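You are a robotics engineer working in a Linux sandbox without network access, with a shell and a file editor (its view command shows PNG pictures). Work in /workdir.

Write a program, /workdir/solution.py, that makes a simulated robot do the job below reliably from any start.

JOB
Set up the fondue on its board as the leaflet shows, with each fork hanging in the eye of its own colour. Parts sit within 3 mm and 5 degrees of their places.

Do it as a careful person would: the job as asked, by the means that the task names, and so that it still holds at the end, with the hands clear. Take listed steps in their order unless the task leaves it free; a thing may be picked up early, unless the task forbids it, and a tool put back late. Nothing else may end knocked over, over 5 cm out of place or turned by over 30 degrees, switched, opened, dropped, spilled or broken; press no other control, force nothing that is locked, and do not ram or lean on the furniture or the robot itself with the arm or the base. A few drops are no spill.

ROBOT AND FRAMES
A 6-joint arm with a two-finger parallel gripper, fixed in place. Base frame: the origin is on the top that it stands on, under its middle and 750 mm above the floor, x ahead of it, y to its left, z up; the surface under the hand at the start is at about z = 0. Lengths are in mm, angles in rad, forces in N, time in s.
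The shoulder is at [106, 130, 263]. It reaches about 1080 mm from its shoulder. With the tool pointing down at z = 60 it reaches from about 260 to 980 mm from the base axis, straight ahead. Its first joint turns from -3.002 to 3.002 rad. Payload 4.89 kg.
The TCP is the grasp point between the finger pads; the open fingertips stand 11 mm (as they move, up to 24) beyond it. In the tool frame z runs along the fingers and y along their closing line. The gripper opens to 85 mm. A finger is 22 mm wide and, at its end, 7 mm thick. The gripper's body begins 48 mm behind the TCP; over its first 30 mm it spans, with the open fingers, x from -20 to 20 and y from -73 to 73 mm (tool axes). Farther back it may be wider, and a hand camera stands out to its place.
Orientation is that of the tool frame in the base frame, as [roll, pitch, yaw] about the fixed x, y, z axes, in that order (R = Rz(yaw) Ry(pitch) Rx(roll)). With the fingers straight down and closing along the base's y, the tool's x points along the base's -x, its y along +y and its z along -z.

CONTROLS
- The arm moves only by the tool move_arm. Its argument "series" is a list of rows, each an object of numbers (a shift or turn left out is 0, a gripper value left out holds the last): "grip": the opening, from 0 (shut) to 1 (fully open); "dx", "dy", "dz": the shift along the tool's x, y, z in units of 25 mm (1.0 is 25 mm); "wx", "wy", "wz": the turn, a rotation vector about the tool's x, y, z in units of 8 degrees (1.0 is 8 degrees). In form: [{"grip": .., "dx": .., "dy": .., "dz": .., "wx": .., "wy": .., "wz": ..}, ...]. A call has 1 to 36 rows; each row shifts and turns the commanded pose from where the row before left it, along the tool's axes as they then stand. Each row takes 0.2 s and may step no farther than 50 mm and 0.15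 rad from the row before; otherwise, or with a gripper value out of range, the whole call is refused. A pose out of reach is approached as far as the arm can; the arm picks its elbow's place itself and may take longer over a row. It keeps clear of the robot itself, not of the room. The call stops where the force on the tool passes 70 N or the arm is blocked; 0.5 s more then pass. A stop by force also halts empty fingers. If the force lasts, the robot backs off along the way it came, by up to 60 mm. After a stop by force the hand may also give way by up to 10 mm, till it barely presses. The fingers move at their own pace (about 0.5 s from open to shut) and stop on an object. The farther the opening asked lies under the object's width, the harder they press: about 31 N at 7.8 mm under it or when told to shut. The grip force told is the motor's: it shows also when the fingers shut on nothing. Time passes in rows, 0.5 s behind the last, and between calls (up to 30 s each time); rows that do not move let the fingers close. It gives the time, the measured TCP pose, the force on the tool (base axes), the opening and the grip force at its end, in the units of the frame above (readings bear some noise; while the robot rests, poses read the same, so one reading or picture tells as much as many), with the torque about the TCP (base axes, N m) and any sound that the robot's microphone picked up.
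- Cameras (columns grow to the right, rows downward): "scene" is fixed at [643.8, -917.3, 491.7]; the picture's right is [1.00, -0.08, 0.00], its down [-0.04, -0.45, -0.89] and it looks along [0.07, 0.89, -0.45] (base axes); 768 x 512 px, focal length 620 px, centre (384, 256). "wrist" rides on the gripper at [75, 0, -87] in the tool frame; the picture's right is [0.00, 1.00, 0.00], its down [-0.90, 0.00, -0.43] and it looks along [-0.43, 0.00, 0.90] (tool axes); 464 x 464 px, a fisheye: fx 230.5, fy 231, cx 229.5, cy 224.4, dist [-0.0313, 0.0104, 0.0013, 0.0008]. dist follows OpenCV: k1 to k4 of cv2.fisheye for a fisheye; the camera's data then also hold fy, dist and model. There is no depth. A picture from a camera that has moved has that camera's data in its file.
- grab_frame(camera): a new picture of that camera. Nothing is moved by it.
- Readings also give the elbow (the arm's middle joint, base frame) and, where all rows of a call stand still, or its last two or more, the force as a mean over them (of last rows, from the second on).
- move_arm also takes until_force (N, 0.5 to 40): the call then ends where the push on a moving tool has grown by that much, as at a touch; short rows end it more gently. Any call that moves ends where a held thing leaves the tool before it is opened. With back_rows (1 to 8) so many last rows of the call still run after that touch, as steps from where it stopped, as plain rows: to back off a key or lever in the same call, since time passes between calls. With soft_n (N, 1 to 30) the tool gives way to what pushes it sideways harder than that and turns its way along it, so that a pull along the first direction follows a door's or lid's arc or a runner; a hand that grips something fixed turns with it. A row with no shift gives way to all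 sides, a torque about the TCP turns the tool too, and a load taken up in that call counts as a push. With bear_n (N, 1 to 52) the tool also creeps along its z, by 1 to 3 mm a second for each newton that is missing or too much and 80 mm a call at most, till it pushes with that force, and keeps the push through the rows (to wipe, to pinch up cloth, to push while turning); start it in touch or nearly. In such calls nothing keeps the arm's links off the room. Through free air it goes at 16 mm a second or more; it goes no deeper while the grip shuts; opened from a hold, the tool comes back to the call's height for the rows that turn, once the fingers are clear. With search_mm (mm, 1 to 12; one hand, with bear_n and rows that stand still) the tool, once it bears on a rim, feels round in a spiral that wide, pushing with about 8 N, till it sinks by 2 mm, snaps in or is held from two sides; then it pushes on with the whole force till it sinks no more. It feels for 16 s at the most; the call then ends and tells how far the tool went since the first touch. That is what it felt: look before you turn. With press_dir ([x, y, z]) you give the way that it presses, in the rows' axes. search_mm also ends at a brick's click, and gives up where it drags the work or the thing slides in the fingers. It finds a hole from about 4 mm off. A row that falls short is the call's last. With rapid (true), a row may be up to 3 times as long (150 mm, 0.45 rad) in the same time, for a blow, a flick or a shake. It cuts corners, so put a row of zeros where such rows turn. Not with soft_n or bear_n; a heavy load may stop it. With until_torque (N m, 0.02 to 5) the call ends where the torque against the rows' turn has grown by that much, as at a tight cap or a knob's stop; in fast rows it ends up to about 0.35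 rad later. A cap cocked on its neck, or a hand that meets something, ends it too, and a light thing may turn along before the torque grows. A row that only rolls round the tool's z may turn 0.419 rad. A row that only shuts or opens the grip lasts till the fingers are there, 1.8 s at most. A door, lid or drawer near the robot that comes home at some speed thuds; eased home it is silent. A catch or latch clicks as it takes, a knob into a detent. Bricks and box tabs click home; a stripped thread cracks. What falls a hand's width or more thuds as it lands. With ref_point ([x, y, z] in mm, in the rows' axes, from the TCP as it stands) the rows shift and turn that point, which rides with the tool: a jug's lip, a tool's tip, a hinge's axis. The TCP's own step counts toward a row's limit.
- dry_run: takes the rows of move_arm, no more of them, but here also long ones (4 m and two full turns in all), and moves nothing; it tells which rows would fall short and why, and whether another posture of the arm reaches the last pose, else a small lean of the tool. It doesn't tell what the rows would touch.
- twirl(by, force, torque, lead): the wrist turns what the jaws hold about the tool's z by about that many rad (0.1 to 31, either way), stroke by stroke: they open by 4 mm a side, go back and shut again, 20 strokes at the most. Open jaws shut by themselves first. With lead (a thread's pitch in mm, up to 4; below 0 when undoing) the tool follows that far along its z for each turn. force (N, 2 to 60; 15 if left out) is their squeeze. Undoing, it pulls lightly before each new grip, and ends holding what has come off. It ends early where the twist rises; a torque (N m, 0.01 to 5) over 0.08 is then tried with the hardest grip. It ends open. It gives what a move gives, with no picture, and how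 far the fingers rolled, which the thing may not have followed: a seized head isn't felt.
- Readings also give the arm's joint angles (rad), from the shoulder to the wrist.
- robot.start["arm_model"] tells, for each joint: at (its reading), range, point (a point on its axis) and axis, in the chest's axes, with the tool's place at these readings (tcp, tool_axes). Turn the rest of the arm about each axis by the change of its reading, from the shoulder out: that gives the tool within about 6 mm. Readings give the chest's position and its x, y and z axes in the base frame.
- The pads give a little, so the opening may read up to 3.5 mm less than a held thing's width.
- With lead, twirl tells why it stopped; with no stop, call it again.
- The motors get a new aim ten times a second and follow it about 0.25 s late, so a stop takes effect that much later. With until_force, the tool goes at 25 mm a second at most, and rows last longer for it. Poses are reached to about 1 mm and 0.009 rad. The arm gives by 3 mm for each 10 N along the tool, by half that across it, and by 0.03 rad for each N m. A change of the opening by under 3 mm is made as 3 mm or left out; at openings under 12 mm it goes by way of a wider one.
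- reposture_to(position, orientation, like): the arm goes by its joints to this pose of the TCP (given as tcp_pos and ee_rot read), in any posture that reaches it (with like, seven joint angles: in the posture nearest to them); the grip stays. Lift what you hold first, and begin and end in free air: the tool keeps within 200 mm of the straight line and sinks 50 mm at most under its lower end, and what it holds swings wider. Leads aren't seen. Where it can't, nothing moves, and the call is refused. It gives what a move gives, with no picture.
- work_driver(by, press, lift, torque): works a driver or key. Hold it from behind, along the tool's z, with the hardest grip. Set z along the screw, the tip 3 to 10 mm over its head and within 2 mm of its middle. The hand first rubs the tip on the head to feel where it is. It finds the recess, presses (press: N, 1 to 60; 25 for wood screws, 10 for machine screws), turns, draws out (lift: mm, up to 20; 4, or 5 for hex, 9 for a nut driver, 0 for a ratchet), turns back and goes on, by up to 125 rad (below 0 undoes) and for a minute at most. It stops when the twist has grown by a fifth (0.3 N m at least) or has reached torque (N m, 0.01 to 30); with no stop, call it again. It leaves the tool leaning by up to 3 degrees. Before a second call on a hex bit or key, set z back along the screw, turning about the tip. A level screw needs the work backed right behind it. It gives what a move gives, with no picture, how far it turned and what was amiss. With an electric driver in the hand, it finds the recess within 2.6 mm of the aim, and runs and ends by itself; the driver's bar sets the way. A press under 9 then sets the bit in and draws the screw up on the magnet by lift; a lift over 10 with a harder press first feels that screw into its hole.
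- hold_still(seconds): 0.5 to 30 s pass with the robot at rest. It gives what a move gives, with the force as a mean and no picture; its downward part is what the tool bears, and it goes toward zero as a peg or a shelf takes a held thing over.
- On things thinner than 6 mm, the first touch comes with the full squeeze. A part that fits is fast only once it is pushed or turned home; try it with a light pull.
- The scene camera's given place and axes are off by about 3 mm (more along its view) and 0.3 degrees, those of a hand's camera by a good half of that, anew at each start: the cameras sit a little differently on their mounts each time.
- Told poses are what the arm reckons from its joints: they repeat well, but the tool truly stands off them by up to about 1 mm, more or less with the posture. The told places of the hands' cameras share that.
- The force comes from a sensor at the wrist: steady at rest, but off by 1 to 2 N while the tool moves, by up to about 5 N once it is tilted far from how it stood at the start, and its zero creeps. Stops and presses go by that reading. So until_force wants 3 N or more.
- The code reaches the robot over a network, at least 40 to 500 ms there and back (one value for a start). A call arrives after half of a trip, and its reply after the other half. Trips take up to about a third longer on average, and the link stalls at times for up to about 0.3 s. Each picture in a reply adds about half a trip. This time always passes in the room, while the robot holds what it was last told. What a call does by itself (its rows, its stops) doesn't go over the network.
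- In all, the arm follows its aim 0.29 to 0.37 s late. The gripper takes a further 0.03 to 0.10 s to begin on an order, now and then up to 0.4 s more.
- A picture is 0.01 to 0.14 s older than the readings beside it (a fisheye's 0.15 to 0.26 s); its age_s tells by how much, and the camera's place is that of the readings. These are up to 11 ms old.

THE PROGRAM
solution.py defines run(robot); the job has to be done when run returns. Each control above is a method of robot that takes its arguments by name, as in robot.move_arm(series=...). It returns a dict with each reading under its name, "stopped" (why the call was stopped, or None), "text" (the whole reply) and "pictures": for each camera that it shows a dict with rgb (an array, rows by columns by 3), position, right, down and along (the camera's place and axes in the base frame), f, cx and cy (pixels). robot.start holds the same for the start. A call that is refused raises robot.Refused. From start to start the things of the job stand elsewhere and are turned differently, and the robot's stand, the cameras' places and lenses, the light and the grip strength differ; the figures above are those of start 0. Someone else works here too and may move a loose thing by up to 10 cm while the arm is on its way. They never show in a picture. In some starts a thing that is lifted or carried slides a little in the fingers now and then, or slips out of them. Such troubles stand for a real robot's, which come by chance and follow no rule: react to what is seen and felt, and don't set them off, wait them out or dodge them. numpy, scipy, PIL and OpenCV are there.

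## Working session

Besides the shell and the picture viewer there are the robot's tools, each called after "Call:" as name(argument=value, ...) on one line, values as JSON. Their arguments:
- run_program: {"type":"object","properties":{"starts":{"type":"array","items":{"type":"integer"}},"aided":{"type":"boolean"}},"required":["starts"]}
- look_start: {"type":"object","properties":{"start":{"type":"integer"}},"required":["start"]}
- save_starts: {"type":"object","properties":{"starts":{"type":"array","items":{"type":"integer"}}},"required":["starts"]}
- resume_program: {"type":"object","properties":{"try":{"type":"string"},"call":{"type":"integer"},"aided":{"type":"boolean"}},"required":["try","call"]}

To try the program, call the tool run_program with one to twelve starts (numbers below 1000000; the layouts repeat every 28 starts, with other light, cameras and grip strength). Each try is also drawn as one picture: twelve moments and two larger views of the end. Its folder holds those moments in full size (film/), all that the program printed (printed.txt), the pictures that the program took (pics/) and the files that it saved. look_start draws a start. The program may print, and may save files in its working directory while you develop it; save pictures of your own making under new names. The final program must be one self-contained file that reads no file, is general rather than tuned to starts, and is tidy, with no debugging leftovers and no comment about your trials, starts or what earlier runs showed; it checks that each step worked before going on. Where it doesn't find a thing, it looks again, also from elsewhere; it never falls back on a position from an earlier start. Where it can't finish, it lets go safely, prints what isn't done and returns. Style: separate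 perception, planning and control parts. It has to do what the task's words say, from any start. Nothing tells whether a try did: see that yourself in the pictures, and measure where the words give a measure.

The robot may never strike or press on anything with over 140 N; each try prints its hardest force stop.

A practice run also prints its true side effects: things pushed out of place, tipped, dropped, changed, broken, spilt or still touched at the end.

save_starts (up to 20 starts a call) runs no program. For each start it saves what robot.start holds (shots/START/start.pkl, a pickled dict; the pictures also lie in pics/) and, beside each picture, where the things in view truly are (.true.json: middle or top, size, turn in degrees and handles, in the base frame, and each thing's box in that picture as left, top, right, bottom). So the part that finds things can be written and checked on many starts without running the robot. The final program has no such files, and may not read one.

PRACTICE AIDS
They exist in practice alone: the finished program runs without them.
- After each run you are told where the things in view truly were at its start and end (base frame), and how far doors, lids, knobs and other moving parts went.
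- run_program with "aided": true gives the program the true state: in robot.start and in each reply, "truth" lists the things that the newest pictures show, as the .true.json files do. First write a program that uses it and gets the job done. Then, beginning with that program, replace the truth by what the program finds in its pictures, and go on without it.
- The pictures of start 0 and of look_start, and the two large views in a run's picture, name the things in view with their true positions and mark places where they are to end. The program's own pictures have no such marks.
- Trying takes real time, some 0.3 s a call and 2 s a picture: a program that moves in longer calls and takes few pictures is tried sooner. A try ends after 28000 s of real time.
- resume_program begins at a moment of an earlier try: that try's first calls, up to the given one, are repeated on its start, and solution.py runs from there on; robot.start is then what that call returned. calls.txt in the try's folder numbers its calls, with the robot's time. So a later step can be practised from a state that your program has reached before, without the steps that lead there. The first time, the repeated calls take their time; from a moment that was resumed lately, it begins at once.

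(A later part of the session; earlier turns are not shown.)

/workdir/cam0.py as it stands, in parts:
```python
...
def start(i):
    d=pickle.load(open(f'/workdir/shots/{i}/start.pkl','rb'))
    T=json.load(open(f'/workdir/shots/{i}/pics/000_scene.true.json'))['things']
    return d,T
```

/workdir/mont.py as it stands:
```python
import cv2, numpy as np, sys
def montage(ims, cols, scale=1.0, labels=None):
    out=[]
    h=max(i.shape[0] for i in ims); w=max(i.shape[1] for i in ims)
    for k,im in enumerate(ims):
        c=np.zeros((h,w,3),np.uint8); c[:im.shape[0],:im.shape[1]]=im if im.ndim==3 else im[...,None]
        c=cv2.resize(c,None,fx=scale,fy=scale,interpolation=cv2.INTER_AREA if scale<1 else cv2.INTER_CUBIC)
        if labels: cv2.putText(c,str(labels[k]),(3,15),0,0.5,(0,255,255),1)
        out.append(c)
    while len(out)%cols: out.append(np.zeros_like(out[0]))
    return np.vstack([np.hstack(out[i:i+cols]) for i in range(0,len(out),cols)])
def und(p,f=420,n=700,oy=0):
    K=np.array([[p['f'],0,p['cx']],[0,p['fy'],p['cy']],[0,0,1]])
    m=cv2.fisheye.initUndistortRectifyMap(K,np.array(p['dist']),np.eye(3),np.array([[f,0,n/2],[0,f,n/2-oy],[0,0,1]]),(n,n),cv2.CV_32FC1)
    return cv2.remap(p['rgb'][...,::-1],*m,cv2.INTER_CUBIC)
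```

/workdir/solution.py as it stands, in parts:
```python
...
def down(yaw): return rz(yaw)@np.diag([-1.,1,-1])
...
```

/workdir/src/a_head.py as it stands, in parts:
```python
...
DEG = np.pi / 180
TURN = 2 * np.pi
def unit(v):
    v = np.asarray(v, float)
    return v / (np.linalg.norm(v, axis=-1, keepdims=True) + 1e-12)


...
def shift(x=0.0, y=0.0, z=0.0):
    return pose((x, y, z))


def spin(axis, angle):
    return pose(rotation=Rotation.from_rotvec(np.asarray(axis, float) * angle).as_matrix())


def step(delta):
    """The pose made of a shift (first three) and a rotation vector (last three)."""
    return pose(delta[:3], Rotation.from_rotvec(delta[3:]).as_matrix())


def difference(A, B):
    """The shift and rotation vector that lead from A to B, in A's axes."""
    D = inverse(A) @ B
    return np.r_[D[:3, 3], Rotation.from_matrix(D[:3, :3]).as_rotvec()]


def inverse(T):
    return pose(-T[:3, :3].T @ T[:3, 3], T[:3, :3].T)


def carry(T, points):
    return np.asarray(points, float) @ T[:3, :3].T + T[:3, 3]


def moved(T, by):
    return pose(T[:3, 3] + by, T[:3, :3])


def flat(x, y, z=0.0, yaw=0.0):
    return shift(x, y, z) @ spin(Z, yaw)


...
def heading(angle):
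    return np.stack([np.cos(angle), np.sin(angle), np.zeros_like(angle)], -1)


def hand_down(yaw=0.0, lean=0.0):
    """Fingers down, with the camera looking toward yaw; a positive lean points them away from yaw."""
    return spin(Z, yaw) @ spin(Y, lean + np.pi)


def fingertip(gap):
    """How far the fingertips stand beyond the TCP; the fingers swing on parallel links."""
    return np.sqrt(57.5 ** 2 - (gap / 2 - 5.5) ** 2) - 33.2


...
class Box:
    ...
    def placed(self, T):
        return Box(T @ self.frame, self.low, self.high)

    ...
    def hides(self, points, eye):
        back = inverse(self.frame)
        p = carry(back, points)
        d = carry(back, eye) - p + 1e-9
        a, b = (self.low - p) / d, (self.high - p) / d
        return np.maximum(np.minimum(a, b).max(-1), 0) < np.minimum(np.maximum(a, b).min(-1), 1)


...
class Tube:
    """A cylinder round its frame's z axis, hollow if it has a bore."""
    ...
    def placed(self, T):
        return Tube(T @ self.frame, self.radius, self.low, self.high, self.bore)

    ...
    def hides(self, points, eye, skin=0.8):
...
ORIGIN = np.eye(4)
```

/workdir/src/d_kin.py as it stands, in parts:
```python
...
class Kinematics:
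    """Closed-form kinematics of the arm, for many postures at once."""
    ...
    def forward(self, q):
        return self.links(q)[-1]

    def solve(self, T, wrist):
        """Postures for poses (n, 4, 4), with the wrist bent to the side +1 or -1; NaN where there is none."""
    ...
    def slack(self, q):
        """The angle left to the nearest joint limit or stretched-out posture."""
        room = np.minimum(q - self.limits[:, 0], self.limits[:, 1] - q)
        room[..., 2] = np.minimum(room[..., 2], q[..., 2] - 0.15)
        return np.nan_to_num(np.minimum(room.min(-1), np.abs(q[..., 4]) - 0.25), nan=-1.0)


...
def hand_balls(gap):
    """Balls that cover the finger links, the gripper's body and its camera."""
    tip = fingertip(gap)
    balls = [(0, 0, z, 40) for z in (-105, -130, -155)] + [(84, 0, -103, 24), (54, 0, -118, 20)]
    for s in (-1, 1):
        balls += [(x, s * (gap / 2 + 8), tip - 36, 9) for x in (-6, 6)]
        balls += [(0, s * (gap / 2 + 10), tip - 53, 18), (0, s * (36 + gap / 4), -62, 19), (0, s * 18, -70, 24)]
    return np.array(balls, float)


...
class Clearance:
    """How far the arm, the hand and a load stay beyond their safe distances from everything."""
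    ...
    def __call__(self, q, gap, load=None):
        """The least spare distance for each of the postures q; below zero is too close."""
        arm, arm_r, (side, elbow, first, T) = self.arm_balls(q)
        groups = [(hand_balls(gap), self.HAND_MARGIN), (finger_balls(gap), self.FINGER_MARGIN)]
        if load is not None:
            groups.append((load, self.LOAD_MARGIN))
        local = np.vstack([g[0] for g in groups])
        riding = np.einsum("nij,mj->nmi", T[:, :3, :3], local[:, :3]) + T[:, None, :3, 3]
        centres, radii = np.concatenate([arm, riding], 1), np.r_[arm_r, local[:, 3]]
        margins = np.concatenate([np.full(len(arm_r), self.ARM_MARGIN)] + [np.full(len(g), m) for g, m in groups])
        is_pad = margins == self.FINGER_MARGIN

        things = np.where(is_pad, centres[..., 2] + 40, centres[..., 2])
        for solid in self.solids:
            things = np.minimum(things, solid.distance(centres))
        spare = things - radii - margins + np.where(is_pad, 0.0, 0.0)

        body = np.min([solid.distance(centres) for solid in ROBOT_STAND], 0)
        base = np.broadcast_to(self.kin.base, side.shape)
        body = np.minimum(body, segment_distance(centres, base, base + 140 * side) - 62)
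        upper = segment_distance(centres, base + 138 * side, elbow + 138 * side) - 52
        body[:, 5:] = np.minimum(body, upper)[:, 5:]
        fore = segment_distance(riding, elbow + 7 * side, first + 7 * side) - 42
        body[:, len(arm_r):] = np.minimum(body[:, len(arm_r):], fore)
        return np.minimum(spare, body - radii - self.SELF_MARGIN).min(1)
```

View /workdir/v/a.png

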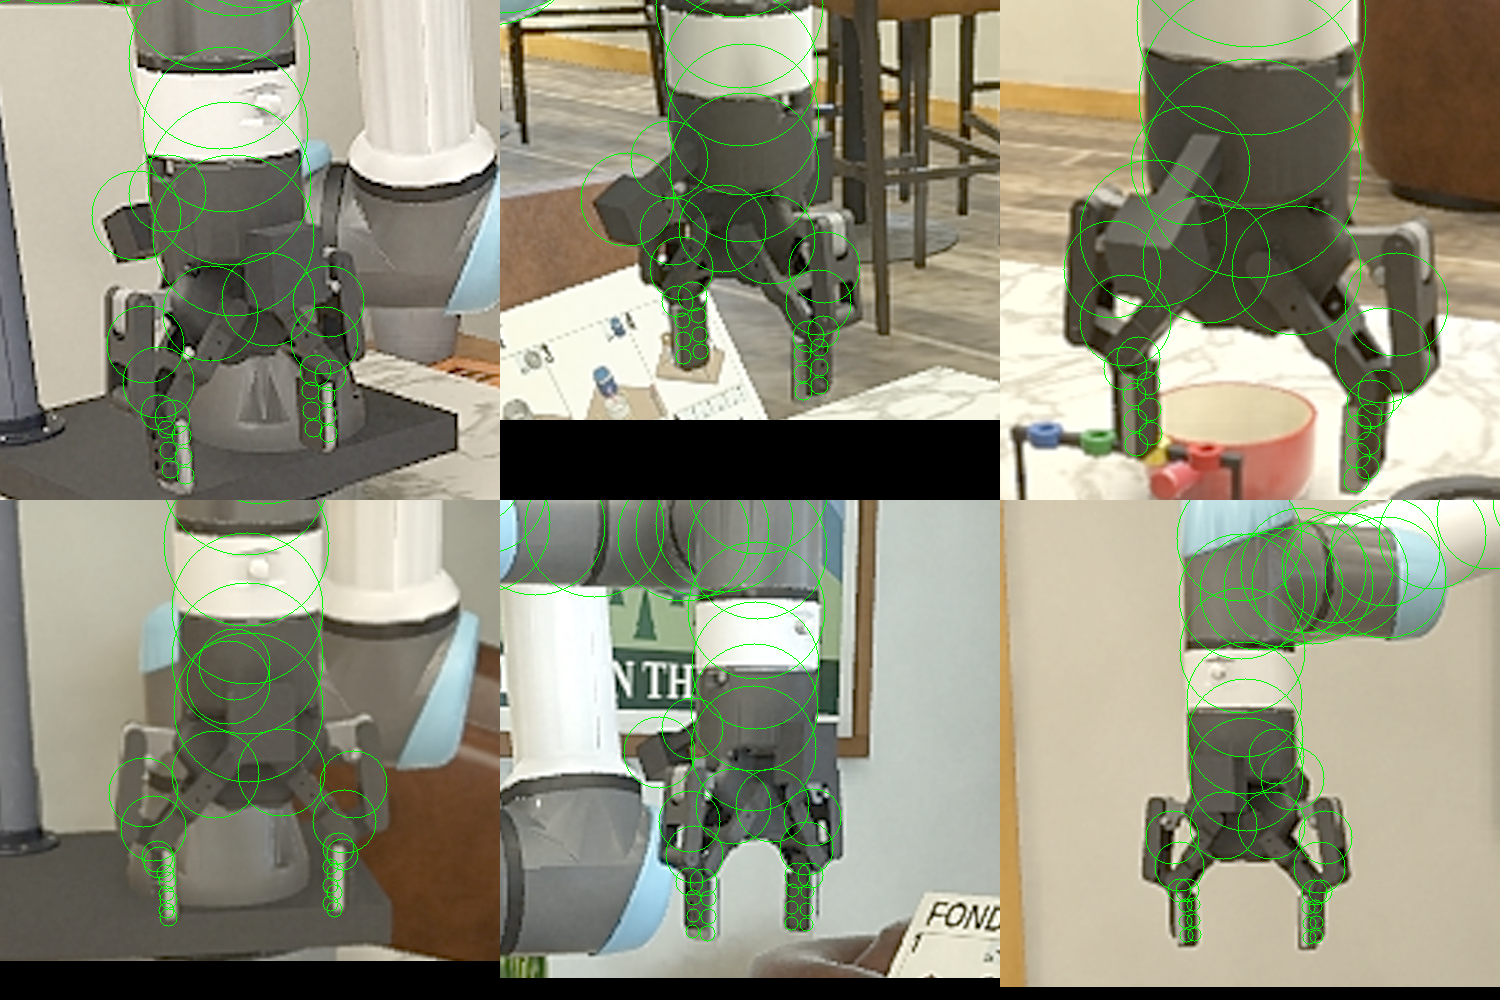

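```bash
cd /workdir; python3 - <<'E'
s=open('src/d_kin.py').read()
s=s.replace("""    balls = [(0, 0, z, 40) for z in (-105, -130, -155)] + [(84, 0, -103, 24), (54, 0, -118, 20)]""","""    balls = [(0, 0, z, 40) for z in (-105, -130, -155)] + [(81, 0, -98, 22), (54, 0, -114, 18), (-30, 0, -105, 22)]""")
s=s.replace("""(0, s * 18, -70, 24)]""","""(0, s * 18, -70, 24),
                  (0, s * (42 + gap / 5), -86, 14)]""")
s=s.replace("spare = things - radii - margins + np.where(is_pad, 0.0, 0.0)","spare = things - radii - margins")
open('src/d_kin.py','w').write(s)
E
cat > src/b_set.py <<'E'


# ======================================================================================
# The fondue set: measures, outlines and looks
# ======================================================================================

# Weights of red, green and blue that make a surface stand out from what lies round it.
BRIGHT, DARK = np.array([0.3, 0.4, 0.3]), np.array([-0.3, -0.4, -0.3])
BRASS, WOOD = np.array([0.4, 0.6, -0.3]), np.array([-0.1, -0.3, -0.6])
CUES = {"red": np.array([0.8, -0.4, -0.4]), "yellow": np.array([0.4, 0.4, -0.8]),
        "green": np.array([-0.6, 1.0, -0.4]), "blue": np.array([-0.7, -0.1, 0.8])}
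COLOURS = tuple(CUES)

EDGE = np.dtype([("at", float, 3), ("along", float, 3), ("cap", float, 3), ("wall", float, 3), ("cue", float, 3),
                 ("girth", float), ("either", bool), ("contour", bool)])


def edges(count, **values):
    out = np.zeros(count, EDGE)
    for name, value in values.items():
        out[name] = value
    return out


def rim(radius, z, cue, centre=(0, 0), bore=False, under=False, either=False, contour=False):
    """A round edge between a flat face and a wall. The cue is high on the face's side, or on either side.

    A contour edge counts only where it is seen against the background."""
    count = int(np.clip(2.2 * radius, 18, 90))
    out = heading(np.arange(count) * TURN / count)
    return edges(count, at=out * radius + (*centre, z), along=np.cross(Z, out), cap=-Z if under else Z,
                 wall=-out if bore else out, cue=cue, either=either, contour=contour)


def border(a, b, cue, count=24):
    """A straight contour edge of a top face that lies to the left of the way from a to b."""
    along = unit(np.subtract(b, a))
    return edges(count, at=np.linspace(a, b, count + 2)[1:-1], along=along, cap=Z, wall=np.cross(along, Z),
                 cue=cue, contour=True)


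def rod(a, b, radii, cue, count=12, either=False):
    """Both flanks of a round rod."""
    return np.concatenate([edges(count, at=np.linspace(a, b, count), along=unit(np.subtract(b, a)), cue=cue,
                                 girth=side * np.linspace(*radii, count), either=either) for side in (-1, 1)])


def ring_of_balls(radius, z, size):
    count = max(1, int(np.ceil(TURN * radius / (1.3 * size))))
    return [(*(radius * heading(a)[:2]), z, size) for a in np.arange(count) * TURN / count]


@dataclass
class Shape:
    """A rigid thing in its own frame, which has z up when the thing is in its place."""
    outline: np.ndarray
    solids: list
    balls: np.ndarray = None
    symmetry: int = 0  # 0 for a round thing, else how many turned poses look the same


BOARD_TOP = 16.0
BURNER, SNUFFER_SEAT = np.array([-60.0, 0.0]), np.array([52.0, -50.0])
LEGS = 58 * heading(np.array([90, 210, 330]) * DEG)[:, :2]
EYES = np.array([(118.0, y, 134.0) for y in (-57, -19, 19, 57)])
HANDLE_TURN = -90 * DEG
FORK_HANDLE, FORK_BLADE, FORK_REST_HEIGHT = 66.0, 110.0, 20.0


def brass_ring(centre, outer, inner, z):
    return [rim(outer, z, BRASS, centre), rim(inner, z, BRASS, centre, bore=True)]


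def eye_outline(index, colour):
    centre, z = EYES[index, :2], EYES[index, 2]
    return np.concatenate([rim(11.6, z, CUES[colour], centre, contour=True),
                           rim(6.4, z, BRIGHT, centre, bore=True, either=True)])


def board_shape(eye_colours=()):
    corners = [(-150, -90, 14.5), (150, -90, 14.5), (150, 90, 14.5), (-150, 90, 14.5)]
    outline = [border(corners[i - 1], corners[i], WOOD) for i in range(4)]
    outline += brass_ring(BURNER, 34.1, 31.0, 24) + brass_ring(SNUFFER_SEAT, 26.1, 23.0, 24)
    for leg in LEGS:
        outline += brass_ring(BURNER + leg, 9.7, 6.8, 26)
    outline += [eye_outline(i, colour) for i, colour in enumerate(eye_colours)]
    solids = [Box(ORIGIN, (-149, -89, 0), (149, 89, 13.5))]
    solids += [Tube(shift(118, y), 5, 14, 135) for y in (-82, 82)]
    solids += [Tube(shift(*eye[:2]), 11.5, 121, 134, 6.4) for eye in EYES]
    solids += [Box(ORIGIN, (113, y - 8, 123), (123, y + 8, 132)) for y in (-76, -38, 0, 38, 76)]
    return Shape(np.concatenate(outline), solids, symmetry=1)


def fork_shape(colour):
    """The origin is the handle's shoulder, which comes to rest on the eye; the tines spread along x."""
    cue = CUES[colour]
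    outline = [rod((0, 0, 3), (0, 0, 61), (7, 7), cue, 18), rim(7, 0, cue, under=True),
               rim(5, FORK_HANDLE, cue, contour=True),
               rod((0, 0, -21), (0, 0, -82), (1.8, 1.8), BRIGHT, 18, either=True)]
    balls = [(0, 0, z, 8) for z in range(5, 66, 14)] + [(0, 0, -z, 4) for z in range(10, 111, 12)]
    return Shape(np.concatenate(outline), [Tube(ORIGIN, 7, 0, FORK_HANDLE), Tube(ORIGIN, 0.8, -FORK_BLADE, 0)],
                 np.array(balls, float), 1)


SHAPES = {
    "burner cup": Shape(
        np.concatenate([rim(29, 24, BRIGHT, either=True), rim(25.7, 24, BRIGHT, bore=True),
                        rim(25.7, 3.5, BRIGHT)]),
        [Tube(ORIGIN, 29, 0, 24, 25.7)], np.array(ring_of_balls(17, 12, 14))),
    "fuel tin": Shape(
        np.concatenate([rim(20, 40, CUES["blue"]), rim(23.5, 40, BRIGHT, either=True),
                        rim(22.3, 0, DARK, under=True, contour=True)]),
        [Tube(ORIGIN, 22.3, 0, 40), Tube(ORIGIN, 23.5, 34, 40)],
        np.array(ring_of_balls(11, 12, 14) + ring_of_balls(11, 28, 14))),
    "flame ring": Shape(
        np.concatenate([rim(27.3, 15.7, CUES["yellow"], contour=True), rim(10.8, 16, BRASS, bore=True),
                        rim(28.3, 0, CUES["yellow"], under=True, contour=True)]),
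        [Tube(ORIGIN, 27.5, 0, 15.7, 10.8)], np.array(ring_of_balls(19, 8, 10))),
    "snuffer": Shape(
        np.concatenate([rim(8.7, 30, DARK, contour=True), rim(20.3, 8, BRIGHT, either=True),
                        rod((0, 0, 19), (0, 0, 28), (8.8, 8.8), DARK, 5)]),
        [Tube(ORIGIN, 20.3, 0, 8), Tube(ORIGIN, 8.7, 17, 30)], np.array(ring_of_balls(13, 7, 9) + [(0, 0, 22, 11)])),
    "iron stand": Shape(
        np.concatenate([rim(64, 85.5, DARK, contour=True), rim(46, 85.5, DARK, bore=True, contour=True),
                        rim(64, 74.5, DARK, under=True, contour=True),
                        rim(46, 74.5, DARK, bore=True, under=True, contour=True)]
                       + [rod((*leg, 6), (*leg, 70), (4, 4), DARK) for leg in LEGS]),
        [Tube(ORIGIN, 64, 74.5, 85.5, 46)] + [Tube(shift(*leg), 4, 0, 75) for leg in LEGS],
        np.array(ring_of_balls(55, 80, 11) + [(*leg, z, 6) for leg in LEGS for z in range(5, 75, 12)]), 3),
    "fondue pot": Shape(
        np.concatenate([rim(70, 71.5, CUES["red"], contour=True), rim(65, 71.5, CUES["red"], bore=True),
                        rod((78, 0, 56), (124, 0, 60), (8.6, 11.3), CUES["red"], 16)]),
        [Tube(ORIGIN, 70, 20, 71.5, 65), Tube(ORIGIN, 62, 0, 20),
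         Tube(shift(z=58) @ spin(Y, 90 * DEG), 10.5, 70, 131)],
        np.array(ring_of_balls(52, 55, 19) + ring_of_balls(45, 22, 22) + [(x, 0, 58, 13) for x in (82, 100, 119)]), 1),
    "pot lid": Shape(
        np.concatenate([rim(70.8, 9.5, CUES["red"]), rim(12.5, 38, -CUES["red"] + DARK, contour=True),
                        rim(12.5, 27, -CUES["red"] + DARK, under=True, contour=True)]),
        [Tube(ORIGIN, 70.8, 0, 9.5), Tube(ORIGIN, 12.5, 27, 38), Tube(ORIGIN, 6, 10, 27)],
        np.array(ring_of_balls(63, 8, 9) + ring_of_balls(35, 12, 12) + [(0, 0, 28, 14)])),
    **{f"{colour} fork": fork_shape(colour) for colour in COLOURS},
}


def lying(x, y, z, direction):
    """The pose of a fork that lies with its shoulder here and its tines toward direction."""
    return flat(x, y, z, direction - 90 * DEG) @ spin(X, 90 * DEG)
E
cat > src/c1_fit.py <<'E'


# ======================================================================================
# Perception: pictures, and the fit of an outline to their edges
# ======================================================================================

def hand_solids(tool, gap):
    """What the hand hides from its own camera."""
    tip, half = fingertip(gap), gap / 2
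    solids = [Box(tool, (-40, -75, -200), (22, 75, tip - 44))]
    for frame in (tool, tool @ spin(Z, np.pi)):
        solids += [Box(frame, (-12.5, half - 1, tip - 44), (12.5, half + 10, tip + 1.5)),
                   Box(frame, (-20, half - 3, tip - 60), (20, half + 26, tip - 33))]
    return solids


class View:
    """One picture with its camera. The mount is the correction of the camera's told place."""

    def __init__(self, picture, tool, gap, mount):
        self.told = pose(picture["position"], Rotation.from_matrix(
            np.column_stack([picture["right"], picture["down"], picture["along"]])).as_matrix())
        self.lens = {key: picture.get(key) for key in ("f", "fy", "cx", "cy", "dist")}
        self.tool, self.gap, self.mount = tool, gap, mount
        self.hand = hand_solids(tool, gap)
        rgb = np.asarray(picture["rgb"], np.float32)
        self.rgb = rgb * self.white_balance(rgb)
        soft = cv2.GaussianBlur(self.rgb, (0, 0), 0.5)
        self.slopes = [cv2.Scharr(soft, cv2.CV_32F, *order, scale=1 / 32) for order in ((1, 0), (0, 1))]

    @staticmethod
    def white_balance(rgb):
        """Gains that make the pale table grey."""
        pixels = rgb[::3, ::3].reshape(-1, 3)
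        high, low = pixels.max(1), pixels.min(1)
        pale = pixels[(high < 250) & (high > 130) & (low > 0.66 * high)]
        if len(pale) < 100:
            return np.ones(3, np.float32)
        white = np.median(pale / pale.mean(1, keepdims=True), 0)
        return (1 / white).astype(np.float32)

    @property
    def camera(self):
        return self.told @ self.mount

    def project(self, points):
        p, lens = carry(inverse(self.camera), points), self.lens
        r = np.hypot(p[..., 0], p[..., 1]) + 1e-9
        t = np.arctan2(r, p[..., 2])
        k = lens["dist"]
        bent = t * (1 + t ** 2 * (k[0] + t ** 2 * (k[1] + t ** 2 * (k[2] + t ** 2 * k[3])))) / r
        return np.stack([lens["f"] * bent * p[..., 0] + lens["cx"], lens["fy"] * bent * p[..., 1] + lens["cy"]], -1)

    def inside(self, pixels):
        return np.linalg.norm(pixels - (self.lens["cx"], self.lens["cy"]), axis=-1) < 0.93 * self.lens["f"]

    def sees(self, points, solids=()):
        seen = self.inside(self.project(points))
        for solid in [*self.hand, *solids]:
            seen &= ~solid.hides(points, self.camera[:3, 3])
        return seen

    @staticmethod
    def sample(image, pixels):
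        pixels = np.asarray(pixels, np.float32)
        return cv2.remap(image, pixels[..., 0], pixels[..., 1], cv2.INTER_LINEAR)

    def colour_at(self, points):
        return self.sample(self.rgb, self.project(points)[None])[0]


class Trace:
    """The visible part of a shape's outline in one view."""

    def __init__(self, view, shape, T, others=()):
        self.view, e = view, shape.outline
        points = carry(T, e["at"])
        along, cap, wall = (e[key] @ T[:3, :3].T for key in ("along", "cap", "wall"))
        sight = unit(view.camera[:3, 3] - points)
        flank = np.cross(along, sight)
        is_rod = e["girth"] != 0
        points = points + unit(flank) * e["girth"][:, None]
        cap_seen, wall_seen = np.sum(cap * sight, 1) > 0, np.sum(wall * sight, 1) > 0
        outward = np.where(is_rod[:, None], flank * e["girth"][:, None], np.where(cap_seen[:, None], wall, cap))
        keep = is_rod | np.where(e["contour"], cap_seen != wall_seen, cap_seen | wall_seen)
        keep &= np.linalg.norm(flank, axis=1) > 0.25
        keep &= view.sees(points + 0.7 * sight, [*(s.placed(T) for s in shape.solids), *others])
        self.edges, self.points = e[keep], points[keep]
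        self.pixels = view.project(self.points)
        tangent = unit(view.project(self.points + 0.1 * along[keep]) - self.pixels)
        normal = tangent[:, ::-1] * (1, -1)
        away = view.project(self.points + 0.1 * unit(outward[keep])) - self.pixels
        self.normals = normal * np.sign(np.sum(normal * away, 1))[:, None]

    def __len__(self):
        return len(self.points)

    def contrast(self, offsets):
        """The cue's fall across each edge point, at these offsets along its normal, in levels per pixel."""
        at = self.pixels[:, None] + np.asarray(offsets)[None, :, None] * self.normals[:, None]
        dx, dy = (np.einsum("nkc,nc->nk", View.sample(s, at), self.edges["cue"]) for s in self.view.slopes)
        across = -(dx * self.normals[:, :1] + dy * self.normals[:, 1:])
        sideways = np.abs(dx * self.normals[:, 1:] - dy * self.normals[:, :1])
        return np.where(self.edges["either"][:, None], np.abs(across), across) - 0.5 * sideways

    def match(self, reach):
        """For each point, the offset of the best edge within reach and a weight for it."""
        offsets = np.arange(-reach - 1, reach + 1.01, 0.5)
        c = self.contrast(offsets)
        c = (c[:, :-2] + 2 * c[:, 1:-1] + c[:, 2:]) / 4
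        offsets, rows = offsets[1:-1], np.arange(len(c))
        peak = (c[:, 1:-1] >= c[:, :-2]) & (c[:, 1:-1] >= c[:, 2:]) & (c[:, 1:-1] > 1.5)
        merit = peak * np.sqrt(np.abs(c[:, 1:-1])) * np.exp(-0.5 * (offsets[1:-1] / reach) ** 2)
        k = merit.argmax(1) + 1
        before, best, after = c[rows, k - 1], c[rows, k], c[rows, k + 1]
        fine = np.clip(0.25 * (before - after) / (before - 2 * best + after - 1e-6), -0.25, 0.25)
        return offsets[k] + fine, peak.any(1) * best ** 2 / (best ** 2 + 25)

    def motion(self, frame):
        """How each point moves along its normal, in pixels, as it is shifted and turned in this frame."""
        pull = np.stack([np.sum((self.view.project(self.points + 0.1 * axis) - self.pixels) * self.normals, 1)
                         for axis in np.eye(3)], 1) / 0.1
        return np.hstack([pull @ frame[:3, :3], np.cross(self.points - frame[:3, 3], pull) @ frame[:3, :3]])


@dataclass
class Fit:
    pose: np.ndarray
    support: float  # the share of the visible outline that lies on edges
    points: int


EDGE_NOISE = 0.9  # px; wide, since neighbouring points err together
ON_TABLE = np.array([20, 20, 0.15, 0.001, 0.001, 0.3])


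def robust(offsets, weights, reach):
    return weights / (1 + (offsets / (0.25 + 0.2 * reach)) ** 2) / EDGE_NOISE ** 2


def likeness(views, shape, T, others=(), slack=1.0):
    """A quick measure, 0 to 1, of how well the outline lies on edges at this pose."""
    traces = [t for t in (Trace(view, shape, T, others) for view in views) if len(t)]
    if not traces:
        return 0.0
    c = np.maximum(np.concatenate([t.contrast([-slack, 0, slack]).max(1) for t in traces]), 0)
    return float(np.sum(c / (c + 6)) / (len(c) + 8))


def fit_pose(views, shape, guess, freedom=ON_TABLE, frame=None, others=(), reaches=(4, 3, 2, 1.5, 1.5, 1.5)):
    """Pulls the outline onto the edges. Freedom is the spread of the guess along and about the frame's axes."""
    frame = flat(*guess[:3, 3]) if frame is None else frame
    delta = np.zeros(6)

    def current():
        return frame @ step(delta) @ inverse(frame) @ guess

    for reach in reaches:
        H, g = np.diag(freedom ** -2.0), -delta * freedom ** -2.0
        for view in views:
            trace = Trace(view, shape, current(), others)
            if len(trace):
                offsets, weights = trace.match(reach)
                J = trace.motion(moved(frame, frame[:3, :3] @ delta[:3]))
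                Jw = J.T * robust(offsets, weights, reach)
                H, g = H + Jw @ J, g + Jw @ offsets
        delta += np.linalg.solve(H, g)
    matches = [t.match(1.5) for t in (Trace(view, shape, current(), others) for view in views) if len(t)]
    count = sum(len(offsets) for offsets, _ in matches)
    hits = sum(np.sum((np.abs(offsets) < 0.9) * weights) for offsets, weights in matches)
    return Fit(current(), hits / max(count, 1), count)


def calibrate(views, shape, guess, others=()):
    """Finds the camera's mount together with the pose of a thing on the table; the views share the mount."""
    mount, mount_error, T = views[0].mount, np.zeros(6), guess
    spread = np.r_[ON_TABLE, 2.0, 2.0, 2.5, 0.004, 0.004, 0.004, np.full(3 * len(views), 0.35)]
    sways = np.zeros((len(views), 3))
    for reach in (4, 3, 3, 2, 2, 1.5, 1.5, 1.5):
        H = np.diag(spread ** -2.0)
        g = -np.r_[0, 0, T[2, 3] - guess[2, 3], 0, 0, 0, mount_error, sways.ravel()] * spread ** -2.0
        frame = flat(*T[:3, 3])
        for i, view in enumerate(views):
            trace = Trace(view, shape, moved(T, sways[i]), others)
            if len(trace):
                offsets, weights = trace.match(reach)
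                J = np.zeros((len(trace), len(spread)))
                J[:, :6], J[:, 6:12] = trace.motion(frame), -trace.motion(view.camera)
                J[:, 12 + 3 * i:15 + 3 * i] = J[:, :3]
                Jw = J.T * robust(offsets, weights, reach)
                H, g = H + Jw @ J, g + Jw @ offsets
        delta = np.linalg.solve(H, g)
        T = frame @ step(delta[:6] * (1, 1, 1, 0, 0, 1)) @ inverse(frame) @ T
        mount_error += delta[6:12]
        sways += delta[12:].reshape(-1, 3)
        mount[:] = step(mount_error)
    return T
E
cat > src/e_route.py <<'E'


# ======================================================================================
# Planning: routes
# ======================================================================================

JOINT_SLACK = 0.04


def between(corners, pace=0.04):
    """Postures along the straight lines in joint space through these corners."""
    legs = [np.linspace(a, b, int(np.abs(b - a).max() / pace) + 2)[1:] for a, b in zip(corners, corners[1:])]
    return np.vstack([corners[0], *legs])


def straight(A, B, pace=4.0):
    """Poses along the straight line from A to B."""
    d = difference(A, B)
    count = int(max(np.linalg.norm(d[:3]), 300 * np.linalg.norm(d[3:])) / pace) + 2
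    return np.array([A @ step(d * t) for t in np.linspace(0, 1, count)])


def raised(kin, q, height):
    """The posture with the same turn of the tool at this height, drawn toward the arm's easy range if need be."""
    T = kin.forward(q)[0]
    out = unit((T[:3, 3] - kin.base) * (1, 1, 0))
    for draw in (0, -40, 40, -90, 90, -160, 160):
        found = kin.solve(moved(T, max(height - T[2, 3], 0) * Z + draw * out), np.sign(q[4]))[0]
        if kin.slack(found) > JOINT_SLACK and np.abs(found - q).max() < 1.2:
            return found
    return q


def plan_route(clearance, start, goal, gap, load=None, upright=None):
    """Postures from start to goal that keep clear of everything, or None.

    Upright is a direction in the tool frame that has to keep pointing up."""
    kin = clearance.kin
    ends = np.minimum(clearance(np.array([start, goal]), gap, load), 25) - 1
    best, best_cost = None, np.inf
    for height in (None, 130, 190, 260, 340, 440):
        over = [start, goal] if height is None else [raised(kin, start, height), raised(kin, goal, height)]
        middle = (over[0] + over[1]) / 2
        hub = np.r_[middle[0], 0.1, 1.65, 1.75 if middle[4] > 0 else middle[3], np.sign(middle[4]) * np.pi / 2, middle[5]]
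        for vias in ([], [raised(kin, middle, (height or 0) + 90)], [hub]):
            corners = [start, over[0], *vias, over[1], goal]
            path = between(corners)
            tools = kin.forward(path)
            if upright is not None and (tools[:, 2, :3] @ upright).min() < np.cos(20 * DEG):
                continue
            from_ends = [np.linalg.norm(tools[:, :3, 3] - tools[k, :3, 3], axis=1) for k in (0, -1)]
            wanted = np.minimum(np.minimum(ends[0] + 0.1 * from_ends[0], ends[1] + 0.1 * from_ends[1]), 15)
            lack = np.max(wanted - clearance(path, gap, load))
            if lack > max(0, min(ends.min(), 10)):
                continue
            cost = np.linalg.norm(np.diff(tools[:, :3, 3], axis=0), axis=1).sum() + 40 * max(lack, 0)
            cost += 60 * np.abs(np.diff(path, axis=0)).max(1).sum()
            if cost < best_cost:
                best, best_cost = path, cost
    return best


CAMERA_IN_TOOL = pose((75, 0, -87)) @ spin(Y, -25.4 * DEG)


def looking_at(target, distance, yaw, slant):
    """The tool pose whose camera looks at target, toward yaw and slanted this much from straight down."""
    camera = moved(hand_down(yaw, -slant), target) @ shift(z=-distance)
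    return camera @ inverse(CAMERA_IN_TOOL)
E
cat > src/f_arm.py <<'E'


# ======================================================================================
# Control
# ======================================================================================

class Trouble(Exception):
    """A step did not go as planned."""


class Arm:
    """Moves the tool along poses and keeps the newest readings."""
    FULL_GAP, MAX_ROWS = 85.0, 36

    def __init__(self, robot):
        self.robot, self.reading = robot, robot.start
        self.mount = np.eye(4)

    @property
    def pose(self):
        return pose(self.reading["tcp_pos"], Rotation.from_euler("xyz", self.reading["ee_rot"]).as_matrix())

    @property
    def joints(self):
        return np.delete(np.array(self.reading["joint angles"], float), 2)

    @property
    def gap(self):
        return float(self.reading["finger_gap"])

    @property
    def force(self):
        return np.array(self.reading.get("mean force", self.reading["contact_force"]), float)

    @staticmethod
    def row(A, B):
        d = difference(A, B)
        return dict(zip(("dx", "dy", "dz", "wx", "wy", "wz"), map(float, np.r_[d[:3] / 25, d[3:] / (8 * DEG)])))

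    def send(self, rows, **options):
        self.reading = self.robot.move_arm(series=rows, **options)
        return self.reading["stopped"]

    def follow(self, path, stride=42.0, gap=None, **options):
        """Runs through a dense list of poses, easing in and out. Gives the reason if the call was stopped."""
        shifts = np.linalg.norm(np.diff(path[:, :3, 3], axis=0), axis=1)
        turns = Rotation.from_matrix(path[:-1, :3, :3].transpose(0, 2, 1) @ path[1:, :3, :3]).magnitude()
        marks = np.r_[0, np.cumsum(np.maximum(shifts, turns * 330) / stride + 1e-9)]
        count = int(marks[-1] + 2.2) if marks[-1] > 0.25 else 1
        paces = np.minimum(np.minimum(np.arange(count) + 0.7, count - 0.3 - np.arange(count)) / 2, 1)
        stops = []
        for at in np.interp(np.cumsum(paces) / paces.sum() * marks[-1], marks, np.arange(len(path))):
            i = min(int(at), len(path) - 2)
            stops.append(path[i] @ step(difference(path[i], path[i + 1]) * (at - i)))
        for first in range(0, count, self.MAX_ROWS):
            poses = [self.pose] + stops[first:first + self.MAX_ROWS]
            if np.linalg.norm(poses[1][:3, 3] - poses[0][:3, 3]) > 49 or \
                    np.linalg.norm(difference(*poses[:2])[3:]) > 0.148:
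                return "the arm is off its path"
            rows = [self.row(A, B) for A, B in zip(poses, poses[1:])]
            if gap is not None:
                rows[0]["grip"] = gap / self.FULL_GAP
            stopped = self.send(rows, **options)
            if stopped:
                return stopped
        if np.linalg.norm(self.pose[:3, 3] - path[-1][:3, 3]) > 12:
            return "the arm fell short"
        return None

    def line(self, target, stride=25.0, **options):
        return self.follow(straight(self.pose, target), stride, **options)

    def settle(self, target, point=(0, 0, 0), within=0.35):
        """Small corrections till this point of the tool is over its place at target."""
        for _ in range(3):
            if np.linalg.norm((carry(self.pose, point) - carry(target, point))[:2]) < within:
                break
            stopped = self.send([self.row(self.pose, target), {"dx": 0.0}])
            if stopped:
                return stopped
        return None

    def grip(self, gap):
        self.send([{"grip": gap / self.FULL_GAP}, {"dx": 0.0}, {"dx": 0.0}])

    def rest(self, seconds=0.6):
        self.reading = self.robot.hold_still(seconds=seconds)

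    def change_posture(self, T, q):
        self.reading = self.robot.reposture_to(
            position=T[:3, 3].tolist(), orientation=Rotation.from_matrix(T[:3, :3]).as_euler("xyz").tolist(),
            like=np.insert(q, 2, 0).tolist())

    def look(self):
        """A picture from the hand's camera, taken once the arm has come to rest."""
        self.rest(0.5)
        picture = self.robot.grab_frame(camera="wrist")["pictures"]["wrist"]
        return View(picture, self.pose, self.gap, self.mount)
E
cat > dev.py <<'E'


import pickle
np.set_printoptions(precision=2, suppress=True, linewidth=170)
LOG = []
def dev_look(self):
    self.rest(0.5)
    picture = self.robot.grab_frame(camera="wrist")["pictures"]["wrist"]
    LOG.append(dict(pic=picture, tool=self.pose, gap=self.gap, mount=self.mount.copy(), clock=self.reading['clock']))
    v = View(picture, self.pose, self.gap, self.mount); v.index = len(LOG) - 1
    return v
Arm.look = dev_look
def dev_save(extra=None): pickle.dump((LOG, extra), open('views.pkl', 'wb'))
def truth_poses(things):
    out = {}; forks = iter(('green', 'red', 'blue', 'yellow'))
    for t in things:
        n, c, y = t['name'], np.array(t['centre'], float), t['yaw'] * DEG
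        if n == 'fondue fork':
            d = y + 90 * DEG; p = c - 22 * heading(d); out[next(forks) + ' fork'] = lying(p[0], p[1], 20, d)
        elif n == 'fondue pot':
            p = c - 30.5 * heading(y - 90 * DEG); out[n] = flat(p[0], p[1], 0, y - 90 * DEG)
        else: out[n] = flat(c[0], c[1], 0, y)
    return out
E
cat > e4.py <<'E'
def run(robot):
    arm=Arm(robot); kin=Kinematics(robot.start); P=truth_poses(robot.start['truth'])
    solids=[Box(ORIGIN,(200,-900,0),(1300,700,262))]
    cl=Clearance(kin,solids)
    def go(T,cl):
        q=kin.solve(T,1)[0]
        if kin.slack(q)<0.04: print('no ik'); return False
        path=plan_route(cl,arm.joints,q,85)
        if path is None: print('no route'); return False
        print(arm.follow(kin.forward(path)),difference(T,arm.pose)[:3]); return True
    arm.line(moved(arm.pose,(max(340-arm.pose[2,3],0))*Z))
    for r,az,sl in [(300,25,10),(300,-20,10),(330,-68,10),(800,-42,25),(800,-10,25),(800,22,25)]:
        t=kin.base*(1,1,0)+r*heading(az*DEG)
        if r<500: t=t+130*heading(az*DEG)
        if go(looking_at(t,440/np.cos(sl*DEG),az*DEG,sl*DEG),cl): arm.look()
    B=P['fondue board']; cl=Clearance(kin,[s.placed(B) for s in board_shape().solids])
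    az=np.arctan2(B[1,3],B[0,3]-60)
    for x,dy,sl,dist in [(-30,0,0,270),(50,-100,25,280),(50,100,25,280),(20,0,42,330)]:
        if go(looking_at(carry(B,(x,0,20)),dist,az+dy*DEG,sl*DEG),cl): arm.look()
    dev_save(P)
E
cat src/a_head.py src/b_set.py src/c1_fit.py src/d_kin.py src/e_route.py src/f_arm.py dev.py > lib.py; cat lib.py e4.py > solution.py; python3 -c "import solution"
```

```text
(no output)
```

Call:
run_program(starts=[2,11], aided=true)

```text
start 2: the program ran to its end; ended at 55 s after 31 calls; force stops 0; side effects: none; picture: runs/007_start2/film.png
truly, at the start (base frame, mm): fondue board middle [469.0, -140.0, 68.0], turned 1.0 degrees; burner cup middle [1018.0, -290.0, 12.0], turned -113.0 degrees; fuel tin middle [579.0, -337.0, 20.0], turned -60.0 degrees; flame ring middle [432.0, -385.0, 8.0], turned 2.0 degrees; snuffer middle [868.0, -360.0, 16.0], turned -119.0 degrees; iron stand middle [740.0, -348.0, 43.0], turned -71.0 degrees; fondue pot middle [850.0, -136.0, 36.0], turned 102.0 degrees; pot lid middle [207.0, -82.0, 20.0], turned 13.0 degrees; fondue fork middle [140.0, -392.0, 20.0], turned -99.0 degrees; fondue fork middle [146.0, -356.0, 20.0], turned -99.0 degrees; fondue fork middle [151.0, -321.0, 20.0], turned -99.0 degrees; fondue fork middle [156.0, -285.0, 20.0], turned -99.0 degrees; leaflet middle [583.0, 123.0, 133.0], turned -4.0 degrees
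truly, at the end (base frame, mm): fondue board middle [469.0, -140.0, 68.0], turned 1.0 degrees; burner cup middle [1018.0, -290.0, 12.0], turned -113.0 degrees; fuel tin middle [579.0, -337.0, 20.0], turned -60.0 degrees; flame ring middle [432.0, -385.0, 8.0], turned 2.0 degrees; snuffer middle [868.0, -360.0, 16.0], turned -119.0 degrees; iron stand middle [740.0, -348.0, 43.0], turned -71.0 degrees; fondue pot middle [850.0, -136.0, 36.0], turned 102.0 degrees; pot lid middle [207.0, -82.0, 20.0], turned 13.0 degrees; fondue fork middle [140.0, -392.0, 20.0], turned -99.0 degrees; fondue fork middle [146.0, -356.0, 20.0], turned -99.0 degrees; fondue fork middle [151.0, -321.0, 20.0], turned -99.0 degrees; fondue fork middle [156.0, -285.0, 20.0], turned -99.0 degrees; leaflet middle [583.0, 123.0, 133.0], turned -4.0 degrees; fork rest middle [146.0, -338.0, 12.0], turned 171.0 degrees
None [ 0.06 -0.39 -0.39]
None [0.58 0.49 0.17]
None [-1.13  0.1   1.87]
None [-0.77 -0.13  0.77]
None [ 0.05 -0.    0.18]
None [1.11 0.67 0.89]
None [-0.64 -0.58 -0.59]
None [-0.14  0.05 -0.26]
None [-0.72  0.21 -0.16]
None [-0.29 -0.76  0.29]

start 11: the program ran to its end; ended at 46 s after 31 calls; force stops 0; side effects: none; picture: runs/007_start11/film.png
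truly, at the start (base frame, mm): fondue board middle [637.0, 24.0, 68.0], turned 50.0 degrees; burner cup middle [1047.0, 345.0, 12.0], turned 174.0 degrees; fuel tin middle [900.0, 43.0, 20.0], turned 56.0 degrees; flame ring middle [765.0, -79.0, 8.0], turned 59.0 degrees; snuffer middle [714.0, -149.0, 16.0], turned 24.0 degrees; iron stand middle [971.0, 139.0, 43.0], turned 52.0 degrees; fondue pot middle [850.0, 292.0, 36.0], turned 155.0 degrees; pot lid middle [353.0, -77.0, 20.0], turned 80.0 degrees; fondue fork middle [562.0, -357.0, 20.0], turned -53.0 degrees; fondue fork middle [540.0, -329.0, 20.0], turned -53.0 degrees; fondue fork middle [518.0, -300.0, 20.0], turned -53.0 degrees; fondue fork middle [496.0, -272.0, 20.0], turned -53.0 degrees; leaflet middle [585.0, 372.0, 133.0], turned 47.0 degrees
truly, at the end (base frame, mm): fondue board middle [637.0, 24.0, 68.0], turned 50.0 degrees; burner cup middle [1047.0, 345.0, 12.0], turned 174.0 degrees; fuel tin middle [900.0, 43.0, 20.0], turned 56.0 degrees; flame ring middle [765.0, -79.0, 8.0], turned 59.0 degrees; snuffer middle [714.0, -149.0, 16.0], turned 24.0 degrees; iron stand middle [971.0, 139.0, 43.0], turned 52.0 degrees; fondue pot middle [850.0, 292.0, 36.0], turned 155.0 degrees; pot lid middle [353.0, -77.0, 20.0], turned 80.0 degrees; fondue fork middle [562.0, -357.0, 20.0], turned -53.0 degrees; fondue fork middle [540.0, -329.0, 20.0], turned -53.0 degrees; fondue fork middle [518.0, -300.0, 20.0], turned -53.0 degrees; fondue fork middle [496.0, -272.0, 20.0], turned -53.0 degrees; leaflet middle [585.0, 372.0, 133.0], turned 47.0 degrees; fork rest middle [527.0, -316.0, 12.0], turned -143.0 degrees
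None [ 0.62 -0.05  0.28]
None [ 0.47 -0.33  0.24]
None [ 2.34 -0.6  -1.11]
None [-0.82 -0.35  0.07]
None [-0.99 -0.12  0.47]
None [-0.09  0.19 -0.12]
None [-0.24 -0.69 -0.07]
None [ 0.64 -0.05  0.55]
None [ 0.12 -0.63 -0.15]
None [ 0.19 -0.15 -0.38]
```

```bash
cd /workdir; python3 -c "
from mont import *
import pickle
L,_=pickle.load(open('runs/007_start11/views.pkl','rb'));L2,_=pickle.load(open('runs/007_start2/views.pkl','rb'))
cv2.imwrite('v/a.png',montage([s['pic']['rgb'][:380,:,::-1] for s in L[:6]+L2[:6]],4,1,range(12)))
"
```

```text
(no output)
```

View /workdir/v/a.png

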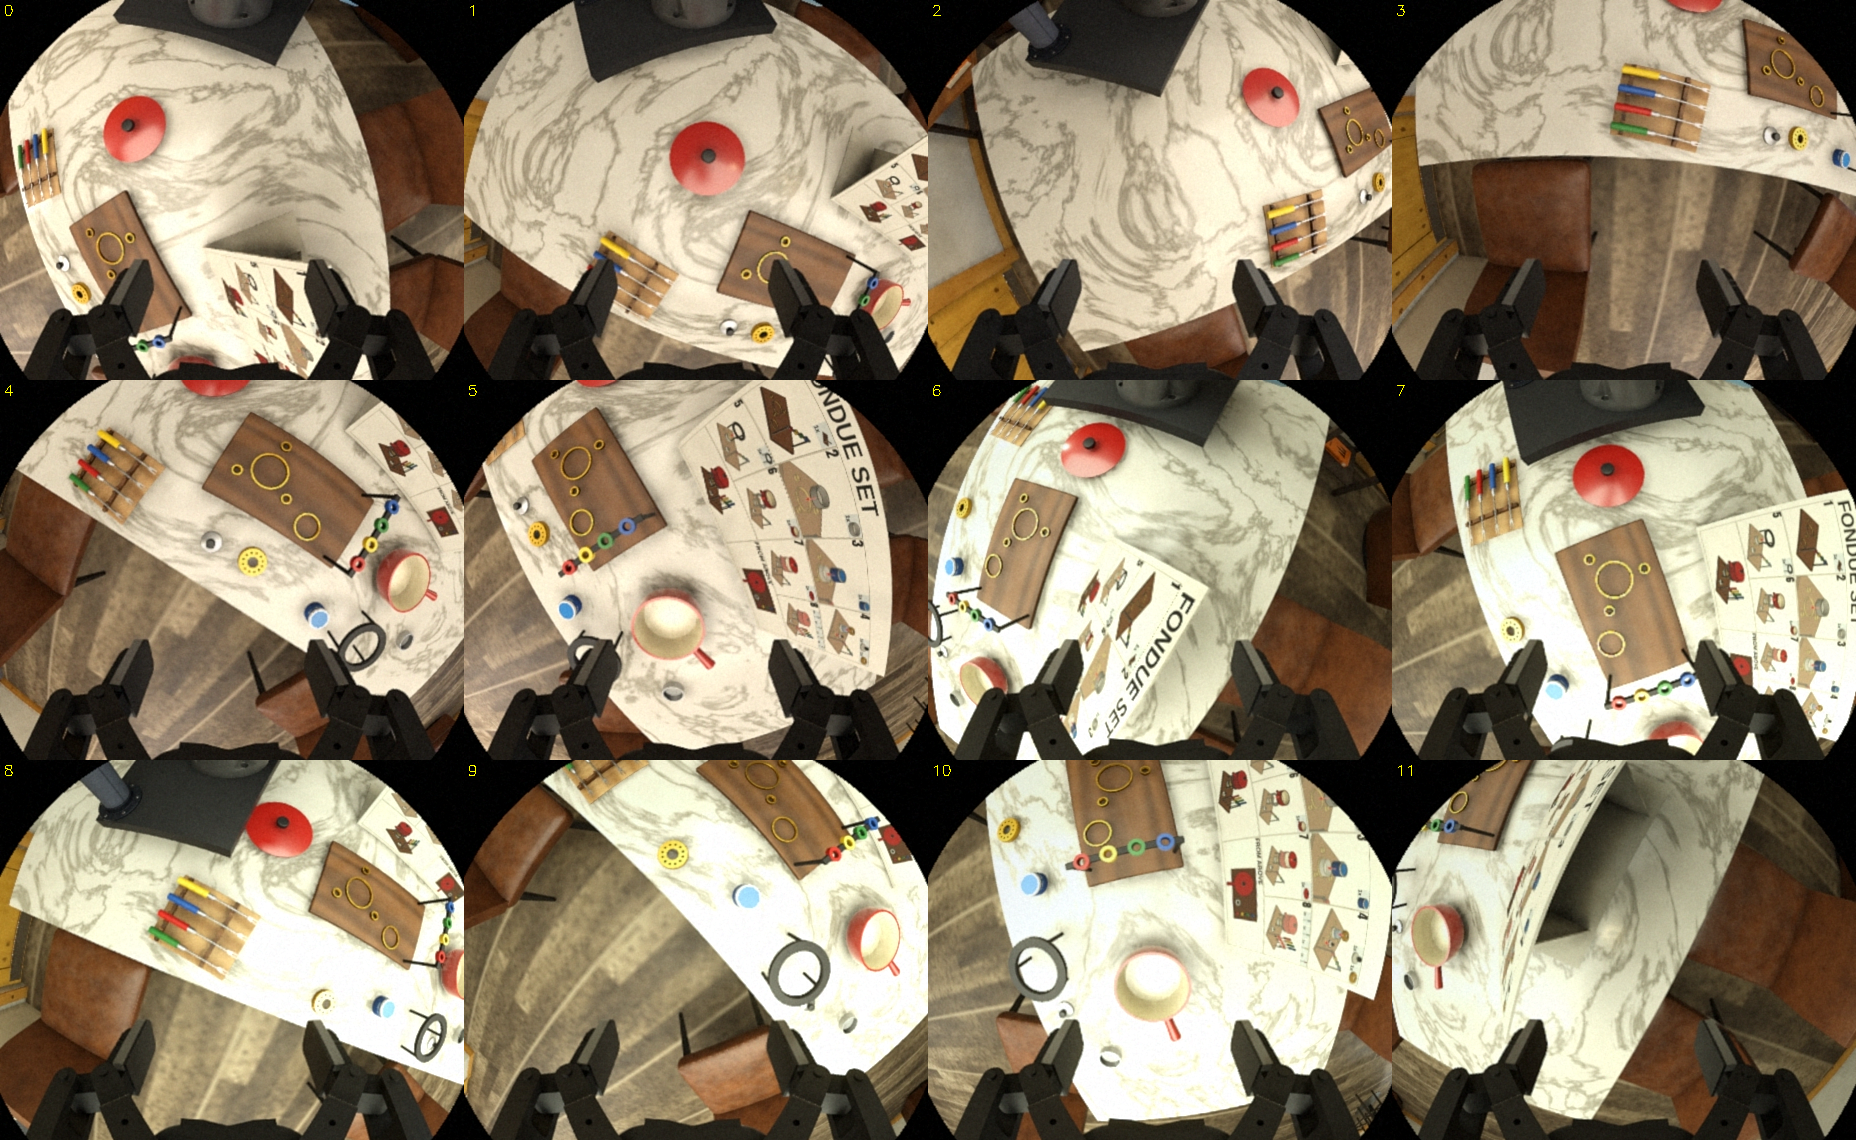

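```bash
cd /workdir; sed -i 's/(800,-42,25),(800,-10,25),(800,22,25)/(860,-40,28),(860,-12,28),(860,16,28)/; s/print(arm.follow(kin.forward(path)),difference(T,arm.pose)\[:3\]); return True/r=arm.follow(kin.forward(path))\n        if r: print(r)\n        return True/' e4.py; cat lib.py e4.py > solution.py; python3 -c "import solution"
```

```text
(no output)
```

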